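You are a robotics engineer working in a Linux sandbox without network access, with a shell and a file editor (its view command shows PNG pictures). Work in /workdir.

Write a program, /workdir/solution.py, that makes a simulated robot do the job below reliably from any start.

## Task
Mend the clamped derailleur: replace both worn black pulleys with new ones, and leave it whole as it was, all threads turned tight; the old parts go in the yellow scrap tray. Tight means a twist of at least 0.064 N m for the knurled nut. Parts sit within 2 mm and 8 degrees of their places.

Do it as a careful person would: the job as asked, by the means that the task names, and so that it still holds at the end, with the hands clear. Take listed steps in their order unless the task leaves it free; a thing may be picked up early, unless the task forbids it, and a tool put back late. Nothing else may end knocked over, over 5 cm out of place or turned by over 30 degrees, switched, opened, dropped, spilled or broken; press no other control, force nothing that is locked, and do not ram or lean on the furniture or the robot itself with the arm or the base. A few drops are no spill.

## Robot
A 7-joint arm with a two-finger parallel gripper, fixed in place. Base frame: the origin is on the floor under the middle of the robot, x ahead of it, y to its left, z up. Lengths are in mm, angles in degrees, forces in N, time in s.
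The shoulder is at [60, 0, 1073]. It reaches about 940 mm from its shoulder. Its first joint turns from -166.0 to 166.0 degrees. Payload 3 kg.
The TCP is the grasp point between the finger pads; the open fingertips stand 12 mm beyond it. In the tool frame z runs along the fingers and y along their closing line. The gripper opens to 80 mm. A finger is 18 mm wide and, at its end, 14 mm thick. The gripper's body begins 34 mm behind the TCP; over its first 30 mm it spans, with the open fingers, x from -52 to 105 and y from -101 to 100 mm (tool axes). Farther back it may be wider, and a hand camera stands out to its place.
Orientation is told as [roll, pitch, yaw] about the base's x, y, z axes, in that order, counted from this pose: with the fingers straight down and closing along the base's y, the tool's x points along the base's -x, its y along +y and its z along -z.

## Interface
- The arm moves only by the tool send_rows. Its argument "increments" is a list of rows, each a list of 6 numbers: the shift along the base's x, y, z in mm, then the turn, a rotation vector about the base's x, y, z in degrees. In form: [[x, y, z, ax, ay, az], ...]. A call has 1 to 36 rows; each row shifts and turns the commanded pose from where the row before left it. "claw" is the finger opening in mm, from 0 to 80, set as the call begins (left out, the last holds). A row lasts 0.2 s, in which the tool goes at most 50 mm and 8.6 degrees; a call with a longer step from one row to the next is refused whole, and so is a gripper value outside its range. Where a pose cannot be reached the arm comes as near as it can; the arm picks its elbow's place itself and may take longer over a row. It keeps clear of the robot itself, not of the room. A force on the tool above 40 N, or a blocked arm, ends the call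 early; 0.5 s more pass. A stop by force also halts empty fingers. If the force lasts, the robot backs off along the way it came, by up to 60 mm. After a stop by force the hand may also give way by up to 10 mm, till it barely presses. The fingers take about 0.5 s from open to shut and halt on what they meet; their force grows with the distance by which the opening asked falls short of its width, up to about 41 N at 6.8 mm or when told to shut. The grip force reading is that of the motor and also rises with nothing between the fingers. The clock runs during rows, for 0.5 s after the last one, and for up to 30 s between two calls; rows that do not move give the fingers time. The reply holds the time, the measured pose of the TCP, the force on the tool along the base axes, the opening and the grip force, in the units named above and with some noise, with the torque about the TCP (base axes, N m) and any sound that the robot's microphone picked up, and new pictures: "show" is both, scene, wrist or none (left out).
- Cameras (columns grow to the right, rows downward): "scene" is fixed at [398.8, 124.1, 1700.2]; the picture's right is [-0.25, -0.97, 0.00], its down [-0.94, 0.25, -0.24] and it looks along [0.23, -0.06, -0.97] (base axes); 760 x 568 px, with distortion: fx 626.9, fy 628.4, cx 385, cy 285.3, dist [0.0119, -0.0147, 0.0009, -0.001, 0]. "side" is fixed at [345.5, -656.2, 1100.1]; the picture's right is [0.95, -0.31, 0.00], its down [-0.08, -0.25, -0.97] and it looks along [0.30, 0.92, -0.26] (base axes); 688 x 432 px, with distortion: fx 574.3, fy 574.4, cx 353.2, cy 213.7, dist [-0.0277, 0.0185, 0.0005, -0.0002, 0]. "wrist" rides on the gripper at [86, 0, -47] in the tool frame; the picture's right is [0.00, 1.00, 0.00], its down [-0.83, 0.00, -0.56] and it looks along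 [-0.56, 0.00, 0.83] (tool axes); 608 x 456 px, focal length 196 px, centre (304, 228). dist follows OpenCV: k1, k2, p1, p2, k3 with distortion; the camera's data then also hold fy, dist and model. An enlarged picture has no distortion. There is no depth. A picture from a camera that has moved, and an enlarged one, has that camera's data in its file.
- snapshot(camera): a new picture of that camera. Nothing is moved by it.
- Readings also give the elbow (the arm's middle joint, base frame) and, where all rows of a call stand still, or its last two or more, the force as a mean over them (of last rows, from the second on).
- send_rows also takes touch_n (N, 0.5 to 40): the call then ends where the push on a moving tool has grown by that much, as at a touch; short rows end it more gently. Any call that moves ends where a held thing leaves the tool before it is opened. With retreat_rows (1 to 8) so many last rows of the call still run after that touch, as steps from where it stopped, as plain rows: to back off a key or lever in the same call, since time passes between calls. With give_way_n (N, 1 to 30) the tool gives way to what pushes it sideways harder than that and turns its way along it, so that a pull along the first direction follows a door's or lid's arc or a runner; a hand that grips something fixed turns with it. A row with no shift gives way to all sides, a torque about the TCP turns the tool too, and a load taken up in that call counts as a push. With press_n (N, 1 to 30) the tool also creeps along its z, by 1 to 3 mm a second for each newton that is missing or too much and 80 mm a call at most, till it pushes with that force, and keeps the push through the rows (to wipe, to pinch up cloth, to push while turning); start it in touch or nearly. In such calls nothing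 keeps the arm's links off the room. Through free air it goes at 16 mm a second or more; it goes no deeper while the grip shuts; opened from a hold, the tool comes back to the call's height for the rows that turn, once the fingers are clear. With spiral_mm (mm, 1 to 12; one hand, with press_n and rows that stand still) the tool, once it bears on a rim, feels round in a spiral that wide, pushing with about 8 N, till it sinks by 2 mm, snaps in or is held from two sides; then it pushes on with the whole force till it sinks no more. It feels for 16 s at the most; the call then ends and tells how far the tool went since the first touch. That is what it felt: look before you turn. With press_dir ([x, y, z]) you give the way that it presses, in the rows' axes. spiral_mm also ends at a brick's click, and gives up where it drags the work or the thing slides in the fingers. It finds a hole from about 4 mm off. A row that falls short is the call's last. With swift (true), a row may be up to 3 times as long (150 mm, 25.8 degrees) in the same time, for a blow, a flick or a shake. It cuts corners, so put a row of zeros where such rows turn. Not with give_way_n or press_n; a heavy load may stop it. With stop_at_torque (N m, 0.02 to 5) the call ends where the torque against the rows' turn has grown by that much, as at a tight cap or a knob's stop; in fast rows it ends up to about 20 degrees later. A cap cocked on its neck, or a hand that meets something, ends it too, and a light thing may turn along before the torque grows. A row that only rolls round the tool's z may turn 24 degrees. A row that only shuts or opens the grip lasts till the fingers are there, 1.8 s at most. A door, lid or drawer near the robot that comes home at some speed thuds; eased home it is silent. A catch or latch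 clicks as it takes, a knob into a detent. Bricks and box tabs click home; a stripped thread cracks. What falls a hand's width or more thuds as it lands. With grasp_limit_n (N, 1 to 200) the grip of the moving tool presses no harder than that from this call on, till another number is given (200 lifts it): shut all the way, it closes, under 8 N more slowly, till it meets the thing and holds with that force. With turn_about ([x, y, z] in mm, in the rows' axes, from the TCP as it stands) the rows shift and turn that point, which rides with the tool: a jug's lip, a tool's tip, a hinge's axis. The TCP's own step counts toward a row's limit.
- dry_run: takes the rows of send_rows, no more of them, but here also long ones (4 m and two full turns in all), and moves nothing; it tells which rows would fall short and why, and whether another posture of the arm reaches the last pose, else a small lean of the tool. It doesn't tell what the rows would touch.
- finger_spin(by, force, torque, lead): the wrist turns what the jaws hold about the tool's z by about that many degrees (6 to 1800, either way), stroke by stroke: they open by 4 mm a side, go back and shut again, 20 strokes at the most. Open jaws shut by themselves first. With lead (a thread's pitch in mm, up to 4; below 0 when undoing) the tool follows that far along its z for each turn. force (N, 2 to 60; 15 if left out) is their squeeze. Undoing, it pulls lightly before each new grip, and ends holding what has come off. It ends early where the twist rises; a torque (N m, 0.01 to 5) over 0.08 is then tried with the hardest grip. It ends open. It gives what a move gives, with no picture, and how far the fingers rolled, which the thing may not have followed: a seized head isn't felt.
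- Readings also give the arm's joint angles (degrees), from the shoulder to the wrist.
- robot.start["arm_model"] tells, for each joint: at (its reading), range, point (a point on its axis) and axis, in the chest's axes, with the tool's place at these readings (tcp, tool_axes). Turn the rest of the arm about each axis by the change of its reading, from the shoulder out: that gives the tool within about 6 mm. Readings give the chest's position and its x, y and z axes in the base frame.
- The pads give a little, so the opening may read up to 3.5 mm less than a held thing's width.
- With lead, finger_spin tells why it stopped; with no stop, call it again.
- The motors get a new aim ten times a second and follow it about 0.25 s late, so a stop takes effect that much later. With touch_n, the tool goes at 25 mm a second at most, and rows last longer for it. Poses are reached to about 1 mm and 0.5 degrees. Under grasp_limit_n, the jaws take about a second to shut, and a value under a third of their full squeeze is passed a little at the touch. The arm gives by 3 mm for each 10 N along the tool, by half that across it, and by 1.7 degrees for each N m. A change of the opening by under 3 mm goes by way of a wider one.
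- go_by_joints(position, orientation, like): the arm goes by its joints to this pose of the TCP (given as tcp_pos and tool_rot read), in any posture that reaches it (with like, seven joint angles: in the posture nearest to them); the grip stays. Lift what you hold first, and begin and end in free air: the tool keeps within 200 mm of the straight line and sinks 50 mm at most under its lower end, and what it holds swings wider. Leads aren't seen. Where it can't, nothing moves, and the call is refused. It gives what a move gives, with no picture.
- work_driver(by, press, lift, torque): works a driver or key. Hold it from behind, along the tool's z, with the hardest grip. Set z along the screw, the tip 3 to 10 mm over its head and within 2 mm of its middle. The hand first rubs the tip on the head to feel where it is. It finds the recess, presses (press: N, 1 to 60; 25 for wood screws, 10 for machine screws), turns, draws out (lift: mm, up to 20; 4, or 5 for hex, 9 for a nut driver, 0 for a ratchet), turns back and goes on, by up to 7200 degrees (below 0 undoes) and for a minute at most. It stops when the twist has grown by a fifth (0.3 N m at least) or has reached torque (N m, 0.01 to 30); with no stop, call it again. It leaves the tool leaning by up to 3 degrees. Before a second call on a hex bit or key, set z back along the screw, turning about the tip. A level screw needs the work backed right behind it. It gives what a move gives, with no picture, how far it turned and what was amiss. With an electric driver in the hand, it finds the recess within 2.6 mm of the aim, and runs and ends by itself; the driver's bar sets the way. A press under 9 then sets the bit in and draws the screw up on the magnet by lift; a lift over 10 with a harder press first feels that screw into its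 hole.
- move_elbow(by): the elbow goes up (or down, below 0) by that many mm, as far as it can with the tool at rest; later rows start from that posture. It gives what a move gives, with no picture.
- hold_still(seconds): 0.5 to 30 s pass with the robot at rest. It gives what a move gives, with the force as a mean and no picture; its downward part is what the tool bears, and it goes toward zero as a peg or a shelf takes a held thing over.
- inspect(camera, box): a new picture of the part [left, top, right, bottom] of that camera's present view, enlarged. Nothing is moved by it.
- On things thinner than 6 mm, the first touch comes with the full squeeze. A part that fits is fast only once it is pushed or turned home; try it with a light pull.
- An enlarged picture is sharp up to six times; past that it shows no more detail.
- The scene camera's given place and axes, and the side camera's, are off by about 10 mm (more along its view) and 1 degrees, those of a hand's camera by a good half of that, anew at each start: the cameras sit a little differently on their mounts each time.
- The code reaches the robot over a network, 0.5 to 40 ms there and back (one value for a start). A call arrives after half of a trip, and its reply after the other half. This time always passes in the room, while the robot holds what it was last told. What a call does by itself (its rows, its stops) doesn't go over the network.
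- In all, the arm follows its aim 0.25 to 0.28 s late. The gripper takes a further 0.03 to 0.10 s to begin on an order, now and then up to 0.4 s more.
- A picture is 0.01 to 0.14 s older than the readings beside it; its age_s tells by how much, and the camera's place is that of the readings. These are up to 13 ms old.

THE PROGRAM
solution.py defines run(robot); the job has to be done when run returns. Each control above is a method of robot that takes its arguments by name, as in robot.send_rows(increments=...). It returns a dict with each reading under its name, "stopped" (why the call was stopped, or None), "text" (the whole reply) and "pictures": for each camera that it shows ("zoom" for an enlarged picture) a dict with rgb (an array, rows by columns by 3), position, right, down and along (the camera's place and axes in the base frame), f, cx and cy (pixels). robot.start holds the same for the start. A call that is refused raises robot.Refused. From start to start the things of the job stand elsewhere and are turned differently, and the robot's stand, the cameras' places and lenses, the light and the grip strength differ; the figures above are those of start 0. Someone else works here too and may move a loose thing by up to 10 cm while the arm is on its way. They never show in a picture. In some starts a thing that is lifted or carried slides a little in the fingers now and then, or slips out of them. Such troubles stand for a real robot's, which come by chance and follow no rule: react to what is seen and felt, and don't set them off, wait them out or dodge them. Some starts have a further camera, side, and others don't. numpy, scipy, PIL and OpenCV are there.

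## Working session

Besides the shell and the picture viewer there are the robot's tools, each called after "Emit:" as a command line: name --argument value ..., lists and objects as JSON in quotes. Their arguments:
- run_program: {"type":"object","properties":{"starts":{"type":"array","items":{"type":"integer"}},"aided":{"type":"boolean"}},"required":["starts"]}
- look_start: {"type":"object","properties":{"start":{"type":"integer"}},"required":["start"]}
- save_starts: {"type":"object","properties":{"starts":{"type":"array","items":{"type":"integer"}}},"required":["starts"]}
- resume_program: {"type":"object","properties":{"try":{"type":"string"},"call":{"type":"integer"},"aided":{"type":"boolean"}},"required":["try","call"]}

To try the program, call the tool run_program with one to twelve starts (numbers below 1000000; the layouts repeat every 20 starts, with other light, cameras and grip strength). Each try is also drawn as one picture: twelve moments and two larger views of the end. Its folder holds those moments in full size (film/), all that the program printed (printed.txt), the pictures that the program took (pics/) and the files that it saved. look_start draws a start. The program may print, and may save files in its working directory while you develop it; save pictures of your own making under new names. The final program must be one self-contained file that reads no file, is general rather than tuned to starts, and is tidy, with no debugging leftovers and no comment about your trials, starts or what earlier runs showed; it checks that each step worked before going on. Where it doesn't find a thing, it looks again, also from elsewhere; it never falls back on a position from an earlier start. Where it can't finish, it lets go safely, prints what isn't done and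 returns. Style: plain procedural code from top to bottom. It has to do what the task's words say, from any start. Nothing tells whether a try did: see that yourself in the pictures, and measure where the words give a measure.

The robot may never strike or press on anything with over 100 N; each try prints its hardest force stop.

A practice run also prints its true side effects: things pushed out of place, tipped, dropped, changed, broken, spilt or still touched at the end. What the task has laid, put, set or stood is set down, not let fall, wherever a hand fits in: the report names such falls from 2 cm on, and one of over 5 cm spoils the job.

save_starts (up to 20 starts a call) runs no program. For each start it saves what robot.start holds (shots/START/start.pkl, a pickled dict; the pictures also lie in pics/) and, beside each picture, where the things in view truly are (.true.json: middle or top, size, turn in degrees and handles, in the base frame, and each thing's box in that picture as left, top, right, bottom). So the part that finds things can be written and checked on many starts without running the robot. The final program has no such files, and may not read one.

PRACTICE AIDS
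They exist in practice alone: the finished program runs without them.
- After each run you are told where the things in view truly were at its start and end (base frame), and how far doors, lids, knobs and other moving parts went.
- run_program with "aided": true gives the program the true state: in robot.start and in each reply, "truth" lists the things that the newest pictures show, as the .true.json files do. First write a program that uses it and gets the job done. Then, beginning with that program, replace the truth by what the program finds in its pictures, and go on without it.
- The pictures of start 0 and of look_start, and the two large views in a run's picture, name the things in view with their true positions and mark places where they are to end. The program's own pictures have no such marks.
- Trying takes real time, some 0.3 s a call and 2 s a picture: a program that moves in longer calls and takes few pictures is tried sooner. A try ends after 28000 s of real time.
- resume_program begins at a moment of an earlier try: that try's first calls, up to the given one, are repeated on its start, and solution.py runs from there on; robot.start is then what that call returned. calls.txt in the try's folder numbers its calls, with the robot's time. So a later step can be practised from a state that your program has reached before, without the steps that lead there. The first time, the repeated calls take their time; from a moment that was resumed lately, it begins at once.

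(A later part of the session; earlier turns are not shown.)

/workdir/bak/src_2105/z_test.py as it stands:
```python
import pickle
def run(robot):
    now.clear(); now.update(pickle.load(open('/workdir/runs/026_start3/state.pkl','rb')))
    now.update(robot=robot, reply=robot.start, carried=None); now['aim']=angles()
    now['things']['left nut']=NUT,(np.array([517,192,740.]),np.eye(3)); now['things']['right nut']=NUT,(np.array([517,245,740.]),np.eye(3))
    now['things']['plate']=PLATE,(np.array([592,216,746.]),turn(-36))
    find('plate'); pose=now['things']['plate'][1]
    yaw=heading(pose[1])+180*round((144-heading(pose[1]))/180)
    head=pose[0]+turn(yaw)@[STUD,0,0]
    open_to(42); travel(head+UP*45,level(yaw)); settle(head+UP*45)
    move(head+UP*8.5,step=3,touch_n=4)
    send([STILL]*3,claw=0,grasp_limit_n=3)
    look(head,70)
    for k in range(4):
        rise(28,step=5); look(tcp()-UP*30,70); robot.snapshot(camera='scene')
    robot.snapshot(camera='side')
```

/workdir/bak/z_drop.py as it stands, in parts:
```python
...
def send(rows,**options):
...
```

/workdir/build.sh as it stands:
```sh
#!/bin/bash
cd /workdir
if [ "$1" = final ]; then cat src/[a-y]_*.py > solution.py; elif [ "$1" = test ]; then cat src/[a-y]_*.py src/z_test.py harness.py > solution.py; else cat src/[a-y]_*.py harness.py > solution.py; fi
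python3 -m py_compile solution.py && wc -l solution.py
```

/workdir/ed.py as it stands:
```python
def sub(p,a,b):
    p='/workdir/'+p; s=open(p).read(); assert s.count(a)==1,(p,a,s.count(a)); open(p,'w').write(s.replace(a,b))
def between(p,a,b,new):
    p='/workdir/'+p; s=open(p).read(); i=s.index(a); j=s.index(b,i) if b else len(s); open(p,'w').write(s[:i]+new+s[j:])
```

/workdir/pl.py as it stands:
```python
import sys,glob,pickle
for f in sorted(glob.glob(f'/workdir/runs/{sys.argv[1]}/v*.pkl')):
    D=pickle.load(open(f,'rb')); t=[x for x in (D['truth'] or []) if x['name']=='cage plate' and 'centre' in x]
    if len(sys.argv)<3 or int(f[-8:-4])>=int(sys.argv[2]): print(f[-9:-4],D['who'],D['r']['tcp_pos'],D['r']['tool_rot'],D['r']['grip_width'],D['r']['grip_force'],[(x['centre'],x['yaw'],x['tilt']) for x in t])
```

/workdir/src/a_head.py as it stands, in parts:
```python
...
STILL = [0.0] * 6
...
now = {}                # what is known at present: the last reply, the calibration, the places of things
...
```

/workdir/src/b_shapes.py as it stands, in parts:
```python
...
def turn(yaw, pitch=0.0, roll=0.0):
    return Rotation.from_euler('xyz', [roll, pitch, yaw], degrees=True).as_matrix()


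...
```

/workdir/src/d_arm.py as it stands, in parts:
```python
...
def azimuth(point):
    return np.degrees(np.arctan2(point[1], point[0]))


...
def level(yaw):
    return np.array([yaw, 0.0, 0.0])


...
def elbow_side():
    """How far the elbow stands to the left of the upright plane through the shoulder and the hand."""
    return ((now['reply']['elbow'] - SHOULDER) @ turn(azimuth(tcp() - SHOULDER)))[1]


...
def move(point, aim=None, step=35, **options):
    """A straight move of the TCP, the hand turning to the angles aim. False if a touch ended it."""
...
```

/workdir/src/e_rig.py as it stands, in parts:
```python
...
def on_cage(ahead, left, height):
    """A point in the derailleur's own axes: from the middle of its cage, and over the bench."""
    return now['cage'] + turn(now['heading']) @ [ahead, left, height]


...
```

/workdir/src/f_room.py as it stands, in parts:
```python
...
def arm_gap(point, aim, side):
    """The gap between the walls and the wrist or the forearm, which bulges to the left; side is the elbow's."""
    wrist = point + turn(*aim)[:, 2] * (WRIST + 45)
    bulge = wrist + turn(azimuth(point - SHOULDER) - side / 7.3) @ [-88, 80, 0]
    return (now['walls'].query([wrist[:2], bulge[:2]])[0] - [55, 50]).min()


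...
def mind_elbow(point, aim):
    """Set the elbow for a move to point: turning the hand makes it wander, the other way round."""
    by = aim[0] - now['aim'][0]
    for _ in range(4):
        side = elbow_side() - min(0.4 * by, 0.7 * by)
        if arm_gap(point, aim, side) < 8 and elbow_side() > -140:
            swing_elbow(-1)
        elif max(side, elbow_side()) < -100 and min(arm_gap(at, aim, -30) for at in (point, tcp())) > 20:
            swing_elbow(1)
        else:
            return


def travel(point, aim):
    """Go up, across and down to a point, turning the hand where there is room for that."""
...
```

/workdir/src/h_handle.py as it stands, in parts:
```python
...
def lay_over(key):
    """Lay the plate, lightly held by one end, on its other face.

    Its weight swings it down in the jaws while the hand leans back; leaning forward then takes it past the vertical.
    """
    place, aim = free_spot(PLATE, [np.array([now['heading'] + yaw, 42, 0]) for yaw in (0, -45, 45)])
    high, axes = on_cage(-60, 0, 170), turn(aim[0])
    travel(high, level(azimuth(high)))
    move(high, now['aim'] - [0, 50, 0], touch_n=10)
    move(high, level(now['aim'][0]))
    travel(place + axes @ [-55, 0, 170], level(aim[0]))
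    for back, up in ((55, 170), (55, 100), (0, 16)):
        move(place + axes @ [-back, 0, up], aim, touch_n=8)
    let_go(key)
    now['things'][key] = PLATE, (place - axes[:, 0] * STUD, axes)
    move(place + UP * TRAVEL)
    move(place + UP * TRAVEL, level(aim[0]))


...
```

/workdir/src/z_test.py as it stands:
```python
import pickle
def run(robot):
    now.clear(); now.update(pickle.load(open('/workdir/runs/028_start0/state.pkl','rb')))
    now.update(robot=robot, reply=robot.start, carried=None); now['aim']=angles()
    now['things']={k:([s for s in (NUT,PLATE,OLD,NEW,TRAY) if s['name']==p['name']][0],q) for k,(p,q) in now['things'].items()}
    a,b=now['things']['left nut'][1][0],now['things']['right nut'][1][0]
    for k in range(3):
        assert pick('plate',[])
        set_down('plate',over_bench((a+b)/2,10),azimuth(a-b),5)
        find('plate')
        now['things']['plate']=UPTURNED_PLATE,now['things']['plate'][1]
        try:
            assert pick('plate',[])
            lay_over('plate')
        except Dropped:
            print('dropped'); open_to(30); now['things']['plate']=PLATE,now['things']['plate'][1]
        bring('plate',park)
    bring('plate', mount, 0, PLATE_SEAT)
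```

```bash
cd /workdir && for d in runs/025_* runs/022_*; do echo -n "$(basename $d) "; grep -oE "j2 -?[0-9]+/-?[0-9]+" $d/log.txt | cut -d/ -f2 | sort -n | awk '{a[NR]=$1; if($1>110)n++} END{printf "%d..%d (%d) | ", a[1],a[NR],n}'; done; cat > e1.py <<'E'
from ed import *
sub('src/h_handle.py','''    high, axes = on_cage(-60, 0, 170), turn(aim[0])
    travel(high, level(azimuth(high)))
    move(high, now['aim'] - [0, 50, 0], touch_n=10)
    move(high, level(now['aim'][0]))
''','''    high, axes = on_cage(-100, 0, 170), turn(aim[0])
    travel(high, level(now['heading']))
    move(on_cage(60, 0, 245), [now['heading'], -50, 0])
    move(high, level(now['heading']))
''')
sub('src/f_room.py',"if arm_gap(point, aim, side) < 8 and elbow_side() > -140:","if (side > 130 or arm_gap(point, aim, side) < 8) and elbow_side() > -140:")
E
python3 e1.py; ./build.sh test
```

```text
025_start40 -121..42 (0) | 025_start41 -161..28 (0) | 025_start42 -94..71 (0) | 025_start43 -86..63 (0) | 025_start44 -119..60 (0) | 025_start45 -140..41 (0) | 025_start46 -96..55 (0) | 025_start47 -119..25 (0) | 025_start48 -98..32 (0) | 025_start49 -126..47 (0) | 025_start50 -150..79 (0) | 025_start51 -85..65 (0) | 022_start25 -87..267 (121) | 022_start29 -97..74 (0) | 022_start30 -106..47 (0) | 022_start31 -90..50 (0) | 022_start32 -107..26 (0) | 022_start33 -127..36 (0) | 022_start34 -116..34 (0) | 022_start35 -84..84 (0) | 022_start36 -96..43 (0) | 022_start37 -84..72 (0) | 022_start38 -74..51 (0) | 022_start39 -113..19 (0) | 1310 solution.py
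```

Emit:
resume_program --try "028_start0" --call 215 --aided true

```text
start 0: the program ran to its end; ended at 888 s after 407 calls; force stops 0; side effects: none; picture: runs/039_start0/film.png
truly, at the start (base frame, mm): cage plate middle [668.0, 95.0, 795.0], turned -90.0 degrees; new red pulley middle [536.0, -18.0, 762.0], turned -89.0 degrees; new red pulley middle [537.0, -94.0, 762.0], turned -89.0 degrees; knurled nut middle [668.0, 131.0, 798.0], turned -90.0 degrees; knurled nut middle [668.0, 59.0, 798.0], turned -90.0 degrees; worn black pulley middle [668.0, 131.0, 787.0], turned -90.0 degrees; worn black pulley middle [668.0, 59.0, 787.0], turned -90.0 degrees; yellow scrap tray top [639.0, 225.0, 747.0], turned -5.0 degrees; yellow scrap tray middle [639.0, 226.0, 756.0], turned -5.0 degrees
truly, at the end (base frame, mm): cage plate middle [668.0, 95.0, 795.0], turned 90.0 degrees; new red pulley middle [536.0, -18.0, 762.0], turned -89.0 degrees; new red pulley middle [537.0, -94.0, 762.0], turned -89.0 degrees; knurled nut middle [514.0, 87.0, 745.0], turned -124.0 degrees; knurled nut middle [500.0, 44.0, 745.0], turned -126.0 degrees; worn black pulley middle [668.0, 131.0, 787.0], turned -90.0 degrees; worn black pulley middle [668.0, 59.0, 787.0], turned -90.0 degrees; yellow scrap tray top [639.0, 225.0, 747.0], turned -5.0 degrees; yellow scrap tray middle [639.0, 226.0, 756.0], turned -5.0 degrees; peg board middle [586.0, -55.0, 751.0], turned -89.0 degrees; leaflet middle [946.0, 48.0, 873.0], turned -91.0 degrees; shiny twenty-five-tooth sprocket middle [705.0, -190.0, 799.0], turned -90.0 degrees; shiny twenty-two-tooth sprocket middle [753.0, -190.0, 793.0], turned -90.0 degrees; shiny eighteen-tooth sprocket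 middle [656.0, -190.0, 785.0], turned -90.0 degrees; shiny thirty-two-tooth sprocket middle [801.0, -190.0, 813.0], turned -90.0 degrees; slotted block middle [703.0, -190.0, 751.0], turned -90.0 degrees
dropped
```

```bash
cd /workdir && R=039_start0; python3 pl.py $R | cut -c1-150 | grep -v measure_grip | awk '{print $1,$2,$(NF-4),$(NF-3),$(NF-2),$(NF-1),$NF}' | uniq -f2; grep -cE "leant" runs/$R/log.txt; grep -oE "j2 -?[0-9]+/-?[0-9]+" runs/$R/log.txt | cut -d/ -f2 | sort -n | sed -n '1p;$p'; grep -E "lay_over|PRINT" runs/$R/log.txt | sed -n 11,20p | cut -c1-130
```

```text
v0003 find/look_closely/look [([454.0, 118.0, 744.0], -90.0, 0)]
v0029 find/look_closely/look [([508.0, 70.0, 754.0], -110.0, 0)]
v0063 find/look_closely/look [([423.0, 199.0, 744.0], -41.0, 180)]
v0108 find/look_closely/look [([475.0, 154.0, 744.0], 135.0, 180)]
v0163 find/look_closely/look [([425.0, 203.0, 744.0], -46.0, 0)]
v0192 find/look_closely/look [([455.0, 119.0, 744.0], 90.0, 0)]
v0226 find/look_closely/look [([507.0, 71.0, 754.0], 70.0, 0)]
v0245 find/look_closely/look [([475.0, 26.0, 751.0], 34.0, 8)]
v0281 find/look_closely/look [([455.0, 119.0, 744.0], 90.0, 0)]
v0312 find/look_closely/look [([508.0, 70.0, 754.0], 70.0, 0)]
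v0342 find/look_closely/look [([476.0, 150.0, 744.0], -45.0, 0)]
v0377 find/look_closely/look [([453.0, 119.0, 744.0], 90.0, 0)]
v0404 find/look_closely/look [([668.0, 95.0, 795.0], 90.0, 0)]
0
-126
115
#94 lay_over/travel/move 462.5 567.4 94.6 909.8 r 0.1 -0.5 0.1 F 0.4 -0.1 0.2 Mz -0.02 w 29.7 g 4.0 j2 12/-45 | 117.57 -80.77 0.72
#95 bring/lay_over/move 464.3 729.2 95.9 985.5 r 0.8 -49.7 -0.9 F 0.7 0.3 0.5 Mz -0.02 w 29.7 g 3.5 j2 21/-30 | 160.57 0.58 75.52
#96 bring/lay_over/move 466.9 568.6 92.6 911.3 r 0.0 0.1 0.3 F -0.4 0.5 -0.6 Mz 0.02 w 29.7 g 3.9 j2 11/-38 | -161.23 -0.47 -75.18
#97 lay_over/travel/move 469.4 413.5 215.2 909.6 r -0.2 0.0 -44.9 F -0.2 -0.5 -0.5 Mz -0.02 w 29.7 g 4.1 j2 -8/37 | -153.46 119.69
#98 bring/lay_over/move 471.1 415.5 211.4 910.8 r -0.4 41.9 -45.6 F -0.5 0.6 -0.8 Mz 0.02 w 29.7 g 3.8 j2 6/-43 | 1.64 -2.91 0.72
#99 bring/lay_over/move 474.5 415.9 211.5 840.8 r -0.5 41.8 -45.6 F -0.6 0.1 -0.2 Mz 0.0 w 29.7 g 4.1 j2 18/-87 | -0.36 0.89 -70.4
#100 bring/lay_over/move 479.0 453.6 175.5 755.9 r 0.1 42.1 -44.8 F 0.7 0.1 0.2 Mz -0.01 w 29.7 g 3.2 j2 35/-126 | 38.07 -38.17 -8
#101 lay_over/let_go/open_to 480.5 453.4 175.4 755.7 r 0.1 42.1 -44.8 F 0.33 -0.12 -0.19 Mz 0.02 w 36.9 g 0.1 j2 35/-126 | 0.0 0.0
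#103 bring/lay_over/move 482.6 452.9 173.9 831.7 r 0.2 41.9 -44.8 F 0.2 0.0 -0.3 Mz 0.0 w 36.9 g 0.0 j2 22/-94 | 0.57 -0.77 46.32
#104 bring/lay_over/move 484.3 455.3 173.2 832.6 r -0.1 0.0 -45.1 F 0.2 -0.3 0.6 Mz 0.0 w 36.9 g 0.0 j2 10/-20 | 1.07 -0.57 0.62
```

```bash
cd /workdir && cat > e1.py <<'E'
from ed import *
sub('src/h_handle.py','''[now['heading'], -50, 0])
''','''[now['heading'], -50, 0])
    send([STILL] * 10)
''')
E
python3 e1.py; cp src/z_test.py bak/z_layover.py; cp bak/z_drop.py src/z_test.py; ./build.sh test
```

```text
1321 solution.py
```

Emit:
run_program --starts '[2,3,4,5,8,11,12,13,15,16,18,19]' --aided true

```text
start 2: the program ran to its end; ended at 1321 s after 926 calls; force stops 0; side effects: none; picture: runs/040_start2/film.png
truly, at the start (base frame, mm): cage plate middle [618.0, 145.0, 795.0], turned -90.0 degrees; new red pulley middle [557.0, 38.0, 762.0], turned -89.0 degrees; new red pulley middle [557.0, -37.0, 762.0], turned -89.0 degrees; knurled nut middle [618.0, 181.0, 798.0], turned -90.0 degrees; knurled nut middle [618.0, 109.0, 798.0], turned -90.0 degrees; worn black pulley middle [618.0, 181.0, 787.0], turned -90.0 degrees; worn black pulley middle [618.0, 109.0, 787.0], turned -90.0 degrees; yellow scrap tray top [523.0, 165.0, 747.0], turned 126.0 degrees; yellow scrap tray middle [522.0, 165.0, 756.0], turned 126.0 degrees; peg board middle [607.0, 1.0, 751.0], turned -89.0 degrees; shiny fourteen-tooth sprocket middle [558.0, -140.0, 777.0], turned -90.0 degrees; shiny eighteen-tooth sprocket middle [606.0, -140.0, 785.0], turned -90.0 degrees; shiny twenty-five-tooth sprocket middle [655.0, -140.0, 799.0], turned -90.0 degrees
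truly, at the end (base frame, mm): cage plate middle [618.0, 145.0, 795.0], turned -90.0 degrees; new red pulley middle [618.0, 181.0, 787.0], turned -49.0 degrees; new red pulley middle [618.0, 109.0, 787.0], turned -129.0 degrees; knurled nut middle [618.0, 181.0, 798.0], turned 136.0 degrees; knurled nut middle [618.0, 109.0, 798.0], turned -30.0 degrees; worn black pulley middle [550.0, 191.0, 753.0], turned 179.0 degrees; worn black pulley middle [514.0, 146.0, 751.0], turned -19.0 degrees; yellow scrap tray top [524.0, 164.0, 747.0], turned 127.0 degrees; yellow scrap tray middle [524.0, 164.0, 756.0], turned 127.0 degrees; peg board middle [607.0, 1.0, 751.0], turned -89.0 degrees; shiny fourteen-tooth sprocket middle [558.0, -140.0, 777.0], turned -90.0 degrees; shiny eighteen-tooth sprocket middle [606.0, -140.0, 785.0], turned -90.0 degrees; shiny twenty-five-tooth sprocket middle [655.0, -140.0, 799.0], turned -90.0 degrees; slotted block middle [653.0, -140.0, 751.0], turned -90.0 degrees; shiny twenty-two-tooth sprocket middle [702.0, -140.0, 793.0], turned -90.0 degrees; shiny thirty-two-tooth sprocket middle [751.0, -140.0, 813.0], turned -90.0 degrees
The knurled nut slipped out of the fingers; looking for it.
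The cage plate slipped out of the fingers; looking for it.
The worn black pulley slipped out of the fingers; looking for it.
The cage plate slipped out of the fingers; looking for it.
Done: new pulleys fitted, both nuts tight, worn pulleys in the tray.

start 3: the program ran to its end; ended at 1300 s after 910 calls; force stops 0; side effects: pulley worn was dropped, not set down; picture: runs/040_start3/film.png
truly, at the start (base frame, mm): cage plate middle [668.0, 195.0, 795.0], turned -90.0 degrees; new red pulley middle [554.0, 92.0, 762.0], turned -95.0 degrees; new red pulley middle [548.0, 16.0, 762.0], turned -95.0 degrees; knurled nut middle [668.0, 231.0, 798.0], turned -90.0 degrees; knurled nut middle [668.0, 159.0, 798.0], turned -90.0 degrees; worn black pulley middle [668.0, 231.0, 787.0], turned -90.0 degrees; worn black pulley middle [668.0, 159.0, 787.0], turned -90.0 degrees; yellow scrap tray top [708.0, 350.0, 744.0], turned -90.0 degrees; yellow scrap tray middle [708.0, 350.0, 753.0], turned -90.0 degrees; peg board middle [601.0, 50.0, 751.0], turned -95.0 degrees
truly, at the end (base frame, mm): cage plate middle [668.0, 195.0, 795.0], turned -90.0 degrees; new red pulley middle [668.0, 231.0, 787.0], turned -81.0 degrees; new red pulley middle [668.0, 159.0, 787.0], turned 180.0 degrees; knurled nut middle [668.0, 231.0, 798.0], turned -103.0 degrees; knurled nut middle [668.0, 159.0, 798.0], turned 8.0 degrees; worn black pulley middle [732.0, 343.0, 748.0], turned -82.0 degrees; worn black pulley middle [694.0, 344.0, 749.0], turned 81.0 degrees; yellow scrap tray top [711.0, 352.0, 744.0], turned -91.0 degrees; yellow scrap tray middle [711.0, 352.0, 753.0], turned -91.0 degrees; peg board middle [601.0, 50.0, 751.0], turned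 -95.0 degrees; leaflet middle [974.0, 112.0, 873.0], turned -91.0 degrees; shiny twenty-five-tooth sprocket middle [705.0, -90.0, 799.0], turned -90.0 degrees; shiny eighteen-tooth sprocket middle [656.0, -90.0, 785.0], turned -90.0 degrees; shiny twenty-two-tooth sprocket middle [752.0, -90.0, 793.0], turned -90.0 degrees; shiny fourteen-tooth sprocket middle [608.0, -90.0, 777.0], turned -90.0 degrees; shiny thirty-two-tooth sprocket middle [801.0, -90.0, 813.0], turned -90.0 degrees
The knurled nut slipped out of the fingers; looking for it.
The cage plate slipped out of the fingers; looking for it.
The worn black pulley slipped out of the fingers; looking for it.
The worn black pulley slipped out of the fingers; looking for it.
The cage plate slipped out of the fingers; looking for it.
Done: new pulleys fitted, both nuts tight, worn pulleys in the tray.

start 4: the program ran to its end; ended at 1217 s after 860 calls; force stops 0; side effects: none; picture: runs/040_start4/film.png
truly, at the start (base frame, mm): cage plate middle [504.0, -370.0, 795.0], turned -135.0 degrees; new red pulley middle [386.0, -401.0, 762.0], turned -138.0 degrees; new red pulley middle [329.0, -452.0, 762.0], turned -138.0 degrees; knurled nut middle [530.0, -344.0, 798.0], turned -135.0 degrees; knurled nut middle [479.0, -395.0, 798.0], turned -135.0 degrees; worn black pulley middle [530.0, -344.0, 787.0], turned -135.0 degrees; worn black pulley middle [479.0, -395.0, 787.0], turned -135.0 degrees; yellow scrap tray top [642.0, -289.0, 744.0], turned -135.0 degrees
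truly, at the end (base frame, mm): cage plate middle [504.0, -370.0, 795.0], turned -135.0 degrees; new red pulley middle [529.0, -344.0, 787.0], turned -111.0 degrees; new red pulley middle [478.0, -396.0, 787.0], turned -176.0 degrees; knurled nut middle [530.0, -344.0, 798.0], turned -25.0 degrees; knurled nut middle [479.0, -395.0, 798.0], turned 68.0 degrees; worn black pulley middle [650.0, -311.0, 748.0], turned -143.0 degrees; worn black pulley middle [622.0, -281.0, 749.0], turned -134.0 degrees; yellow scrap tray top [643.0, -290.0, 744.0], turned -135.0 degrees; yellow scrap tray middle [643.0, -290.0, 753.0], turned -135.0 degrees; peg board middle [391.0, -463.0, 751.0], turned -138.0 degrees; leaflet middle [707.0, -583.0, 873.0], turned -136.0 degrees; shiny twenty-five-tooth sprocket middle [328.0, -597.0, 799.0], turned -135.0 degrees; shiny eighteen-tooth sprocket middle [294.0, -563.0, 785.0], turned -135.0 degrees; shiny twenty-two-tooth sprocket middle [362.0, -631.0, 793.0], turned -135.0 degrees; shiny fourteen-tooth sprocket middle [260.0, -529.0, 777.0], turned -135.0 degrees; shiny thirty-two-tooth sprocket middle [397.0, -666.0, 813.0], turned -135.0 degrees
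The cage plate slipped out of the fingers; looking for it.
The worn black pulley slipped out of the fingers; looking for it.
The cage plate slipped out of the fingers; looking for it.
The knurled nut slipped out of the fingers; looking for it.
Done: new pulleys fitted, both nuts tight, worn pulleys in the tray.

start 5: the program ran to its end; ended at 1233 s after 1024 calls; force stops 5, the hardest at 40 N; side effects: none; picture: runs/040_start5/film.png
truly, at the start (base frame, mm): cage plate middle [668.0, 195.0, 795.0], turned -90.0 degrees; new red pulley middle [623.0, 83.0, 762.0], turned -92.0 degrees; new red pulley middle [621.0, 7.0, 762.0], turned -92.0 degrees; knurled nut middle [668.0, 231.0, 798.0], turned -90.0 degrees; knurled nut middle [668.0, 159.0, 798.0], turned -90.0 degrees; worn black pulley middle [668.0, 231.0, 787.0], turned -90.0 degrees; worn black pulley middle [668.0, 159.0, 787.0], turned -90.0 degrees; yellow scrap tray top [677.0, 323.0, 747.0], turned 171.0 degrees
truly, at the end (base frame, mm): cage plate middle [583.0, 178.0, 744.0], turned -76.0 degrees; new red pulley middle [668.0, 231.0, 786.0], turned -115.0 degrees; new red pulley middle [668.0, 159.0, 787.0], turned -114.0 degrees; knurled nut middle [517.0, 191.0, 745.0], turned -124.0 degrees; knurled nut middle [499.0, 235.0, 745.0], turned -11.0 degrees; worn black pulley middle [671.0, 288.0, 753.0], turned 113.0 degrees; worn black pulley middle [680.0, 329.0, 752.0], turned -24.0 degrees; yellow scrap tray top [679.0, 319.0, 747.0], turned 172.0 degrees; peg board middle [672.0, 43.0, 751.0], turned -92.0 degrees; yellow scrap tray middle [679.0, 319.0, 756.0], turned 172.0 degrees; shiny fourteen-tooth sprocket middle [608.0, -90.0, 777.0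], turned -90.0 degrees; shiny eighteen-tooth sprocket middle [656.0, -90.0, 785.0], turned -90.0 degrees; shiny twenty-five-tooth sprocket middle [705.0, -90.0, 799.0], turned -90.0 degrees; slotted block middle [703.0, -90.0, 751.0], turned -90.0 degrees; shiny twenty-two-tooth sprocket middle [752.0, -90.0, 793.0], turned -90.0 degrees; shiny thirty-two-tooth sprocket middle [801.0, -90.0, 813.0], turned -90.0 degrees
The knurled nut slipped out of the fingers; looking for it.
The cage plate slipped out of the fingers; looking for it.
The worn black pulley slipped out of the fingers; looking for it.
The new red pulley slipped out of the fingers; looking for it.
The cage plate slipped out of the fingers; looking for it.
Stopped: the cage plate could not be put in its place. Not done: put the plate back; screw the nuts on and tighten them; check the tray.

start 8: the program ran to its end; ended at 1281 s after 916 calls; force stops 0; side effects: none; picture: runs/040_start8/film.png
truly, at the start (base frame, mm): cage plate middle [718.0, 195.0, 795.0], turned -90.0 degrees; new red pulley middle [620.0, 106.0, 762.0], turned -98.0 degrees; new red pulley middle [609.0, 31.0, 762.0], turned -98.0 degrees; knurled nut middle [718.0, 231.0, 798.0], turned -90.0 degrees; knurled nut middle [718.0, 159.0, 798.0], turned -90.0 degrees; worn black pulley middle [718.0, 231.0, 787.0], turned -90.0 degrees; worn black pulley middle [718.0, 159.0, 787.0], turned -90.0 degrees; yellow scrap tray top [755.0, 323.0, 747.0], turned 31.0 degrees; sprocket spacer middle [657.0, -212.0, 767.0], turned -90.0 degrees; shiny fourteen-tooth sprocket middle [658.0, -90.0, 777.0], turned -90.0 degrees; lockring middle [653.0, -300.0, 747.0], turned -90.0 degrees; shiny eighteen-tooth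 sprocket middle [706.0, -90.0, 785.0], turned -90.0 degrees; axle end cap middle [653.0, -380.0, 750.0], turned -90.0 degrees; sprocket spacer middle [721.0, -212.0, 767.0], turned -90.0 degrees; shiny twenty-five-tooth sprocket middle [755.0, -90.0, 799.0], turned -90.0 degrees
truly, at the end (base frame, mm): cage plate middle [718.0, 195.0, 795.0], turned 90.0 degrees; new red pulley middle [718.0, 231.0, 787.0], turned -65.0 degrees; new red pulley middle [718.0, 159.0, 787.0], turned -100.0 degrees; knurled nut middle [718.0, 231.0, 798.0], turned 13.0 degrees; knurled nut middle [718.0, 159.0, 798.0], turned -82.0 degrees; worn black pulley middle [733.0, 347.0, 750.0], turned -92.0 degrees; worn black pulley middle [768.0, 299.0, 752.0], turned -96.0 degrees; yellow scrap tray top [759.0, 315.0, 748.0], turned 31.0 degrees; yellow scrap tray middle [759.0, 315.0, 757.0], turned 31.0 degrees; leaflet middle [1031.0, 195.0, 873.0], turned -90.0 degrees; peg board middle [664.0, 62.0, 751.0], turned -98.0 degrees; shiny twenty-five-tooth sprocket middle [755.0, -90.0, 799.0], turned -90.0 degrees; shiny twenty-two-tooth sprocket middle [802.0, -90.0, 793.0], turned -90.0 degrees; shiny thirty-two-tooth sprocket middle [851.0, -90.0, 813.0], turned -90.0 degrees; shiny eighteen-tooth sprocket middle [706.0, -90.0, 785.0], turned -90.0 degrees; slotted block middle [753.0, -90.0, 751.0], turned -90.0 degrees
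The knurled nut slipped out of the fingers; looking for it.
The cage plate slipped out of the fingers; looking for it.
The worn black pulley slipped out of the fingers; looking for it.
The new red pulley slipped out of the fingers; looking for it.
The cage plate slipped out of the fingers; looking for it.
Done: new pulleys fitted, both nuts tight, worn pulleys in the tray.

start 11: the program ran to its end; ended at 1349 s after 962 calls; force stops 0; side effects: none; picture: runs/040_start11/film.png
truly, at the start (base frame, mm): cage plate middle [668.0, 245.0, 795.0], turned -90.0 degrees; new red pulley middle [622.0, 133.0, 762.0], turned -90.0 degrees; new red pulley middle [622.0, 57.0, 762.0], turned -90.0 degrees; knurled nut middle [668.0, 281.0, 798.0], turned -90.0 degrees; knurled nut middle [668.0, 209.0, 798.0], turned -90.0 degrees; worn black pulley middle [668.0, 281.0, 787.0], turned -90.0 degrees; worn black pulley middle [668.0, 209.0, 787.0], turned -90.0 degrees; yellow scrap tray top [708.0, 400.0, 744.0], turned -90.0 degrees
truly, at the end (base frame, mm): cage plate middle [668.0, 245.0, 795.0], turned 90.0 degrees; new red pulley middle [668.0, 281.0, 786.0], turned -98.0 degrees; new red pulley middle [668.0, 209.0, 786.0], turned -81.0 degrees; knurled nut middle [668.0, 281.0, 798.0], turned 3.0 degrees; knurled nut middle [668.0, 209.0, 798.0], turned 101.0 degrees; worn black pulley middle [732.0, 393.0, 748.0], turned 68.0 degrees; worn black pulley middle [693.0, 396.0, 749.0], turned 112.0 degrees; yellow scrap tray top [710.0, 405.0, 744.0], turned -86.0 degrees; yellow scrap tray middle [710.0, 405.0, 753.0], turned -86.0 degrees; peg board middle [672.0, 94.0, 751.0], turned -91.0 degrees; leaflet middle [948.0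, 156.0, 873.0], turned -91.0 degrees; shiny twenty-five-tooth sprocket middle [705.0, -40.0, 799.0], turned -90.0 degrees; shiny eighteen-tooth sprocket middle [656.0, -40.0, 785.0], turned -90.0 degrees; shiny twenty-two-tooth sprocket middle [752.0, -40.0, 793.0], turned -90.0 degrees; shiny fourteen-tooth sprocket middle [608.0, -40.0, 777.0], turned -90.0 degrees; shiny thirty-two-tooth sprocket middle [801.0, -40.0, 813.0], turned -90.0 degrees
The knurled nut slipped out of the fingers; looking for it.
The cage plate slipped out of the fingers; looking for it.
The worn black pulley slipped out of the fingers; looking for it.
The worn black pulley slipped out of the fingers; looking for it.
The new red pulley slipped out of the fingers; looking for it.
The new red pulley slipped out of the fingers; looking for it.
The cage plate slipped out of the fingers; looking for it.
Done: new pulleys fitted, both nuts tight, worn pulleys in the tray.

start 12: the program ran to its end; ended at 1160 s after 841 calls; force stops 0; side effects: pulley worn was dropped, not set down; pulley worn was dropped, not set down; picture: runs/040_start12/film.png
truly, at the start (base frame, mm): cage plate middle [618.0, 395.0, 795.0], turned -90.0 degrees; new red pulley middle [579.0, 283.0, 762.0], turned -84.0 degrees; new red pulley middle [588.0, 208.0, 762.0], turned -84.0 degrees; knurled nut middle [618.0, 431.0, 798.0], turned -90.0 degrees; knurled nut middle [618.0, 359.0, 798.0], turned -90.0 degrees; worn black pulley middle [618.0, 431.0, 787.0], turned -90.0 degrees; worn black pulley middle [618.0, 359.0, 787.0], turned -90.0 degrees; yellow scrap tray top [571.0, 498.0, 747.0], turned 98.0 degrees; sprocket spacer middle [557.0, -12.0, 767.0], turned -90.0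 degrees; shiny fourteen-tooth sprocket middle [558.0, 110.0, 777.0], turned -90.0 degrees; lockring middle [553.0, -100.0, 747.0], turned -90.0 degrees; sprocket spacer middle [621.0, -12.0, 767.0], turned -90.0 degrees; shiny eighteen-tooth sprocket middle [606.0, 110.0, 785.0], turned -90.0 degrees; axle end cap middle [553.0, -180.0, 750.0], turned -90.0 degrees; shiny twenty-five-tooth sprocket middle [655.0, 110.0, 799.0], turned -90.0 degrees; peg board middle [653.0, -12.0, 754.0], turned -90.0 degrees
truly, at the end (base frame, mm): cage plate middle [618.0, 395.0, 795.0], turned -90.0 degrees; new red pulley middle [618.0, 432.0, 787.0], turned -48.0 degrees; new red pulley middle [618.0, 359.0, 787.0], turned 99.0 degrees; knurled nut middle [618.0, 431.0, 798.0], turned 5.0 degrees; knurled nut middle [618.0, 359.0, 798.0], turned -5.0 degrees; worn black pulley middle [539.0, 500.0, 748.0], turned 168.0 degrees; worn black pulley middle [583.0, 514.0, 749.0], turned -137.0 degrees; yellow scrap tray top [564.0, 503.0, 744.0], turned 99.0 degrees; yellow scrap tray middle [564.0, 503.0, 753.0], turned 99.0 degrees; peg board middle [633.0, 251.0, 751.0], turned -84.0 degrees; leaflet middle [916.0, 381.0, 873.0], turned -94.0 degrees; shiny eighteen-tooth sprocket middle [606.0, 110.0, 785.0], turned -90.0 degrees; shiny twenty-five-tooth sprocket middle [655.0, 110.0, 799.0], turned -90.0 degrees; shiny fourteen-tooth sprocket middle [558.0, 110.0, 777.0], turned -90.0 degrees; shiny twenty-two-tooth sprocket middle [702.0, 110.0, 793.0], turned -90.0 degrees; slotted block middle [653.0, 110.0, 751.0], turned -90.0 degrees
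The cage plate slipped out of the fingers; looking for it.
The worn black pulley slipped out of the fingers; looking for it.
The worn black pulley slipped out of the fingers; looking for it.
The cage plate slipped out of the fingers; looking for it.
Done: new pulleys fitted, both nuts tight, worn pulleys in the tray.

start 13: the program ran to its end; ended at 1064 s after 758 calls; force stops 0; side effects: pulley worn was dropped, not set down; picture: runs/040_start13/film.png
truly, at the start (base frame, mm): cage plate middle [618.0, 295.0, 795.0], turned -90.0 degrees; new red pulley middle [620.0, 190.0, 762.0], turned -89.0 degrees; new red pulley middle [621.0, 114.0, 762.0], turned -89.0 degrees; knurled nut middle [618.0, 331.0, 798.0], turned -90.0 degrees; knurled nut middle [618.0, 259.0, 798.0], turned -90.0 degrees; worn black pulley middle [618.0, 331.0, 787.0], turned -90.0 degrees; worn black pulley middle [618.0, 259.0, 787.0], turned -90.0 degrees; yellow scrap tray top [658.0, 450.0, 744.0], turned -90.0 degrees
truly, at the end (base frame, mm): cage plate middle [618.0, 295.0, 795.0], turned -90.0 degrees; new red pulley middle [618.0, 331.0, 787.0], turned -64.0 degrees; new red pulley middle [618.0, 259.0, 787.0], turned 81.0 degrees; knurled nut middle [618.0, 331.0, 798.0], turned -32.0 degrees; knurled nut middle [618.0, 259.0, 798.0], turned 6.0 degrees; worn black pulley middle [682.0, 442.0, 748.0], turned -99.0 degrees; worn black pulley middle [643.0, 440.0, 749.0], turned -99.0 degrees; yellow scrap tray top [661.0, 450.0, 744.0], turned -90.0 degrees; yellow scrap tray middle [661.0, 450.0, 753.0], turned -90.0 degrees; leaflet middle [906.0, 294.0, 873.0], turned -93.0 degrees; peg board middle [671.0, 153.0, 751.0], turned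 -89.0 degrees; shiny twenty-five-tooth sprocket middle [655.0, 10.0, 799.0], turned -90.0 degrees; shiny eighteen-tooth sprocket middle [606.0, 10.0, 785.0], turned -90.0 degrees; shiny twenty-two-tooth sprocket middle [702.0, 10.0, 793.0], turned -90.0 degrees; shiny fourteen-tooth sprocket middle [558.0, 10.0, 777.0], turned -90.0 degrees; shiny thirty-two-tooth sprocket middle [751.0, 10.0, 813.0], turned -90.0 degrees
The knurled nut slipped out of the fingers; looking for it.
The cage plate slipped out of the fingers; looking for it.
The worn black pulley slipped out of the fingers; looking for it.
Done: new pulleys fitted, both nuts tight, worn pulleys in the tray.

start 15: the program ran to its end; ended at 1691 s after 1469 calls; force stops 1, the hardest at 40 N; side effects: none; picture: runs/040_start15/film.png
truly, at the start (base frame, mm): cage plate middle [540.0, -334.0, 795.0], turned -135.0 degrees; new red pulley middle [349.0, -290.0, 762.0], turned -100.0 degrees; new red pulley middle [336.0, -365.0, 762.0], turned -100.0 degrees; knurled nut middle [565.0, -309.0, 798.0], turned -135.0 degrees; knurled nut middle [514.0, -360.0, 798.0], turned -135.0 degrees; worn black pulley middle [565.0, -309.0, 787.0], turned -135.0 degrees; worn black pulley middle [514.0, -360.0, 787.0], turned -135.0 degrees; yellow scrap tray top [677.0, -253.0, 744.0], turned -135.0 degrees; shiny fourteen-tooth sprocket middle [295.0, -493.0, 777.0], turned -135.0 degrees; sprocket spacer middle [209.0, -579.0, 767.0], turned -135.0 degrees; shiny eighteen-tooth sprocket middle [330.0, -528.0, 785.0], turned -135.0 degrees; sprocket spacer middle [254.0, -624.0, 767.0], turned -135.0 degrees; lockring middle [144.0, -639.0, 747.0], turned -135.0 degrees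; shiny twenty-five-tooth sprocket middle [364.0, -562.0, 799.0], turned -135.0 degrees; peg board middle [276.0, -647.0, 754.0], turned -135.0 degrees; slotted block middle [363.0, -561.0, 751.0], turned -135.0 degrees
truly, at the end (base frame, mm): cage plate middle [496.0, -295.0, 747.0], turned -108.0 degrees; new red pulley middle [564.0, -309.0, 787.0], turned -78.0 degrees; new red pulley middle [515.0, -360.0, 787.0], turned -169.0 degrees; knurled nut middle [496.0, -260.0, 745.0], turned 176.0 degrees; knurled nut middle [471.0, -193.0, 745.0], turned -57.0 degrees; worn black pulley middle [686.0, -275.0, 748.0], turned -35.0 degrees; worn black pulley middle [660.0, -246.0, 749.0], turned -45.0 degrees; yellow scrap tray top [677.0, -253.0, 744.0], turned -135.0 degrees; peg board middle [392.0, -336.0, 751.0], turned -100.0 degrees; yellow scrap tray middle [677.0, -253.0, 753.0], turned -135.0 degrees; shiny eighteen-tooth sprocket middle [330.0, -528.0, 785.0], turned -135.0 degrees; shiny fourteen-tooth sprocket middle [295.0, -493.0, 777.0], turned -135.0 degrees; shiny twenty-five-tooth sprocket middle [364.0, -562.0, 799.0], turned -135.0 degrees; leaflet middle [705.0, -559.0, 873.0], turned -130.0 degrees; shiny twenty-two-tooth sprocket middle [398.0, -596.0, 793.0], turned -135.0 degrees; slotted block middle [363.0, -561.0, 751.0], turned -135.0 degrees
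The knurled nut slipped out of the fingers; looking for it.
The cage plate slipped out of the fingers; looking for it.
The worn black pulley slipped out of the fingers; looking for it.
The worn black pulley slipped out of the fingers; looking for it.
The new red pulley slipped out of the fingers; looking for it.
The cage plate slipped out of the fingers; looking for it.
Stopped: the cage plate could not be put in its place. Not done: put the plate back; screw the nuts on and tighten them; check the tray.

start 16: the program ran to its end; ended at 1527 s after 1255 calls; force stops 0; side effects: none; picture: runs/040_start16/film.png
truly, at the start (base frame, mm): cage plate middle [370.0, 646.0, 795.0], turned -45.0 degrees; new red pulley middle [422.0, 558.0, 762.0], turned -49.0 degrees; new red pulley middle [472.0, 500.0, 762.0], turned -49.0 degrees; knurled nut middle [344.0, 671.0, 798.0], turned -45.0 degrees; knurled nut middle [395.0, 620.0, 798.0], turned -45.0 degrees; worn black pulley middle [344.0, 671.0, 787.0], turned -45.0 degrees; worn black pulley middle [395.0, 620.0, 787.0], turned -45.0 degrees; yellow scrap tray top [272.0, 734.0, 747.0], turned 30.0 degrees; shiny fourteen-tooth sprocket middle [529.0, 402.0, 777.0], turned -45.0 degrees; shiny eighteen-tooth sprocket middle [563.0, 436.0, 785.0], turned -45.0 degrees; sprocket spacer middle [614.0, 315.0, 767.0], turned -45.0 degrees; shiny twenty-five-tooth sprocket middle [597.0, 470.0, 799.0], turned -45.0 degrees; slotted block middle [596.0, 469.0, 751.0], turned -45.0 degrees; sprocket spacer middle [660.0, 360.0, 767.0], turned -45.0 degrees; peg board middle [485.0, 562.0, 751.0], turned -49.0 degrees; shiny twenty-two-tooth sprocket middle [631.0, 504.0, 793.0], turned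 -45.0 degrees
truly, at the end (base frame, mm): cage plate middle [370.0, 645.0, 795.0], turned 135.0 degrees; new red pulley middle [344.0, 671.0, 787.0], turned -11.0 degrees; new red pulley middle [395.0, 620.0, 787.0], turned -36.0 degrees; knurled nut middle [294.0, 651.0, 745.0], turned -133.0 degrees; knurled nut middle [303.0, 506.0, 745.0], turned -14.0 degrees; worn black pulley middle [279.0, 717.0, 750.0], turned -35.0 degrees; worn black pulley middle [262.0, 739.0, 750.0], turned -95.0 degrees; yellow scrap tray top [270.0, 742.0, 744.0], turned 37.0 degrees; yellow scrap tray middle [270.0, 742.0, 753.0], turned 37.0 degrees; peg board middle [484.0, 562.0, 751.0], turned -49.0 degrees; shiny eighteen-tooth sprocket middle [563.0, 436.0, 785.0], turned -45.0 degrees; shiny fourteen-tooth sprocket middle [529.0, 402.0, 777.0], turned -45.0 degrees; shiny twenty-five-tooth sprocket middle [597.0, 470.0, 799.0], turned -45.0 degrees; leaflet middle [623.0, 818.0, 873.0], turned -49.0 degrees; shiny twenty-two-tooth sprocket middle [631.0, 504.0, 793.0], turned -45.0 degrees; slotted block middle [596.0, 469.0, 751.0], turned -45.0 degrees
The knurled nut slipped out of the fingers; looking for it.
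The knurled nut slipped out of the fingers; looking for it.
The cage plate slipped out of the fingers; looking for it.
The cage plate slipped out of the fingers; looking for it.
The worn black pulley slipped out of the fingers; looking for it.
The worn black pulley slipped out of the fingers; looking for it.
The cage plate slipped out of the fingers; looking for it.
The knurled nut slipped out of the fingers; looking for it.
Stopped: the knurled nut could not be put in its place. Not done: screw the nuts on and tighten them; check the tray.

start 18: the program ran to its end; ended at 1840 s after 1333 calls; force stops 0; side effects: pulley worn was dropped, not set down; picture: runs/040_start18/film.png
truly, at the start (base frame, mm): cage plate middle [718.0, 295.0, 795.0], turned -90.0 degrees; new red pulley middle [679.0, 192.0, 762.0], turned -90.0 degrees; new red pulley middle [680.0, 116.0, 762.0], turned -90.0 degrees; knurled nut middle [718.0, 331.0, 798.0], turned -90.0 degrees; knurled nut middle [718.0, 259.0, 798.0], turned -90.0 degrees; worn black pulley middle [718.0, 331.0, 787.0], turned -90.0 degrees; worn black pulley middle [718.0, 259.0, 787.0], turned -90.0 degrees; yellow scrap tray top [610.0, 310.0, 747.0], turned 54.0 degrees; sprocket spacer middle [657.0, -112.0, 767.0], turned -90.0 degrees; lockring middle [653.0, -200.0, 747.0], turned -90.0 degrees; axle end cap middle [653.0, -280.0, 750.0], turned -90.0 degrees; shiny fourteen-tooth sprocket middle [658.0, 10.0, 777.0], turned -90.0 degrees
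truly, at the end (base frame, mm): cage plate middle [718.0, 296.0, 794.0], turned -90.0 degrees; new red pulley middle [718.0, 332.0, 786.0], turned -52.0 degrees; new red pulley middle [718.0, 260.0, 786.0], turned 0.0 degrees; knurled nut middle [718.0, 331.0, 798.0], turned 21.0 degrees; knurled nut middle [718.0, 259.0, 798.0], turned 180.0 degrees; worn black pulley middle [597.0, 334.0, 750.0], turned -138.0 degrees; worn black pulley middle [647.0, 313.0, 752.0], turned -119.0 degrees; yellow scrap tray top [628.0, 321.0, 748.0], turned 66.0 degrees; yellow scrap tray middle [627.0, 321.0, 757.0], turned 66.0 degrees; peg board middle [729.0, 154.0, 751.0], turned -90.0 degrees; shiny fourteen-tooth sprocket middle [658.0, 10.0, 777.0], turned -90.0 degrees; shiny eighteen-tooth sprocket middle [706.0, 10.0, 785.0], turned -90.0 degrees; shiny twenty-five-tooth sprocket middle [755.0, 10.0, 799.0], turned -90.0 degrees; shiny twenty-two-tooth sprocket middle [802.0, 10.0, 793.0], turned -90.0 degrees; slotted block middle [753.0, 10.0, 751.0], turned -90.0 degrees; leaflet middle [1008.0, 269.0, 873.0], turned -87.0 degrees
The knurled nut slipped out of the fingers; looking for it.
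The knurled nut slipped out of the fingers; looking for it.
The cage plate slipped out of the fingers; looking for it.
The worn black pulley slipped out of the fingers; looking for it.
The worn black pulley slipped out of the fingers; looking for it.
The new red pulley slipped out of the fingers; looking for it.
The new red pulley slipped out of the fingers; looking for it.
The cage plate slipped out of the fingers; looking for it.
The knurled nut slipped out of the fingers; looking for it.
Done: new pulleys fitted, both nuts tight, worn pulleys in the tray.

start 19: the program ran to its end; ended at 1039 s after 727 calls; force stops 0; side effects: pulley worn was dropped, not set down; picture: runs/040_start19/film.png
truly, at the start (base frame, mm): cage plate middle [299.0, 646.0, 795.0], turned -45.0 degrees; new red pulley middle [334.0, 528.0, 762.0], turned -45.0 degrees; new red pulley middle [388.0, 474.0, 762.0], turned -45.0 degrees; knurled nut middle [274.0, 671.0, 798.0], turned -45.0 degrees; knurled nut middle [325.0, 620.0, 798.0], turned -45.0 degrees; worn black pulley middle [274.0, 671.0, 787.0], turned -45.0 degrees; worn black pulley middle [325.0, 620.0, 787.0], turned -45.0 degrees; yellow scrap tray top [223.0, 755.0, 747.0], turned -91.0 degrees; sprocket spacer middle [544.0, 315.0, 767.0], turned -45.0 degrees; shiny fourteen-tooth sprocket middle [458.0, 402.0, 777.0], turned -45.0 degrees; lockring middle [603.0, 250.0, 747.0], turned -45.0 degrees; shiny eighteen-tooth sprocket middle [492.0, 436.0, 785.0], turned -45.0 degrees; sprocket spacer middle [589.0, 360.0, 767.0], turned -45.0 degrees; shiny twenty-five-tooth sprocket middle [527.0, 470.0, 799.0], turned -45.0 degrees; axle end cap middle [660.0, 193.0, 750.0], turned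 -45.0 degrees; peg board middle [612.0, 383.0, 754.0], turned -45.0 degrees
truly, at the end (base frame, mm): cage plate middle [299.0, 645.0, 795.0], turned -45.0 degrees; new red pulley middle [273.0, 671.0, 787.0], turned -20.0 degrees; new red pulley middle [325.0, 620.0, 787.0], turned -85.0 degrees; knurled nut middle [274.0, 671.0, 798.0], turned 54.0 degrees; knurled nut middle [325.0, 620.0, 798.0], turned 149.0 degrees; worn black pulley middle [264.0, 760.0, 752.0], turned 143.0 degrees; worn black pulley middle [209.0, 740.0, 751.0], turned 140.0 degrees; yellow scrap tray top [229.0, 750.0, 747.0], turned -88.0 degrees; yellow scrap tray middle [229.0, 751.0, 756.0], turned -88.0 degrees; peg board middle [397.0, 537.0, 751.0], turned -45.0 degrees; leaflet middle [511.0, 859.0, 873.0], turned -41.0 degrees; shiny twenty-five-tooth sprocket middle [527.0, 470.0, 799.0], turned -45.0 degrees; shiny eighteen-tooth sprocket middle [492.0, 436.0, 785.0], turned -45.0 degrees; shiny fourteen-tooth sprocket middle [458.0, 402.0, 777.0], turned -45.0 degrees; shiny twenty-two-tooth sprocket middle [560.0, 504.0, 793.0], turned -45.0 degrees; shiny thirty-two-tooth sprocket middle [595.0, 538.0, 813.0], turned -45.0 degrees
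The knurled nut slipped out of the fingers; looking for it.
The cage plate slipped out of the fingers; looking for it.
The worn black pulley slipped out of the fingers; looking for it.
The cage plate slipped out of the fingers; looking for it.
Done: new pulleys fitted, both nuts tight, worn pulleys in the tray.
```

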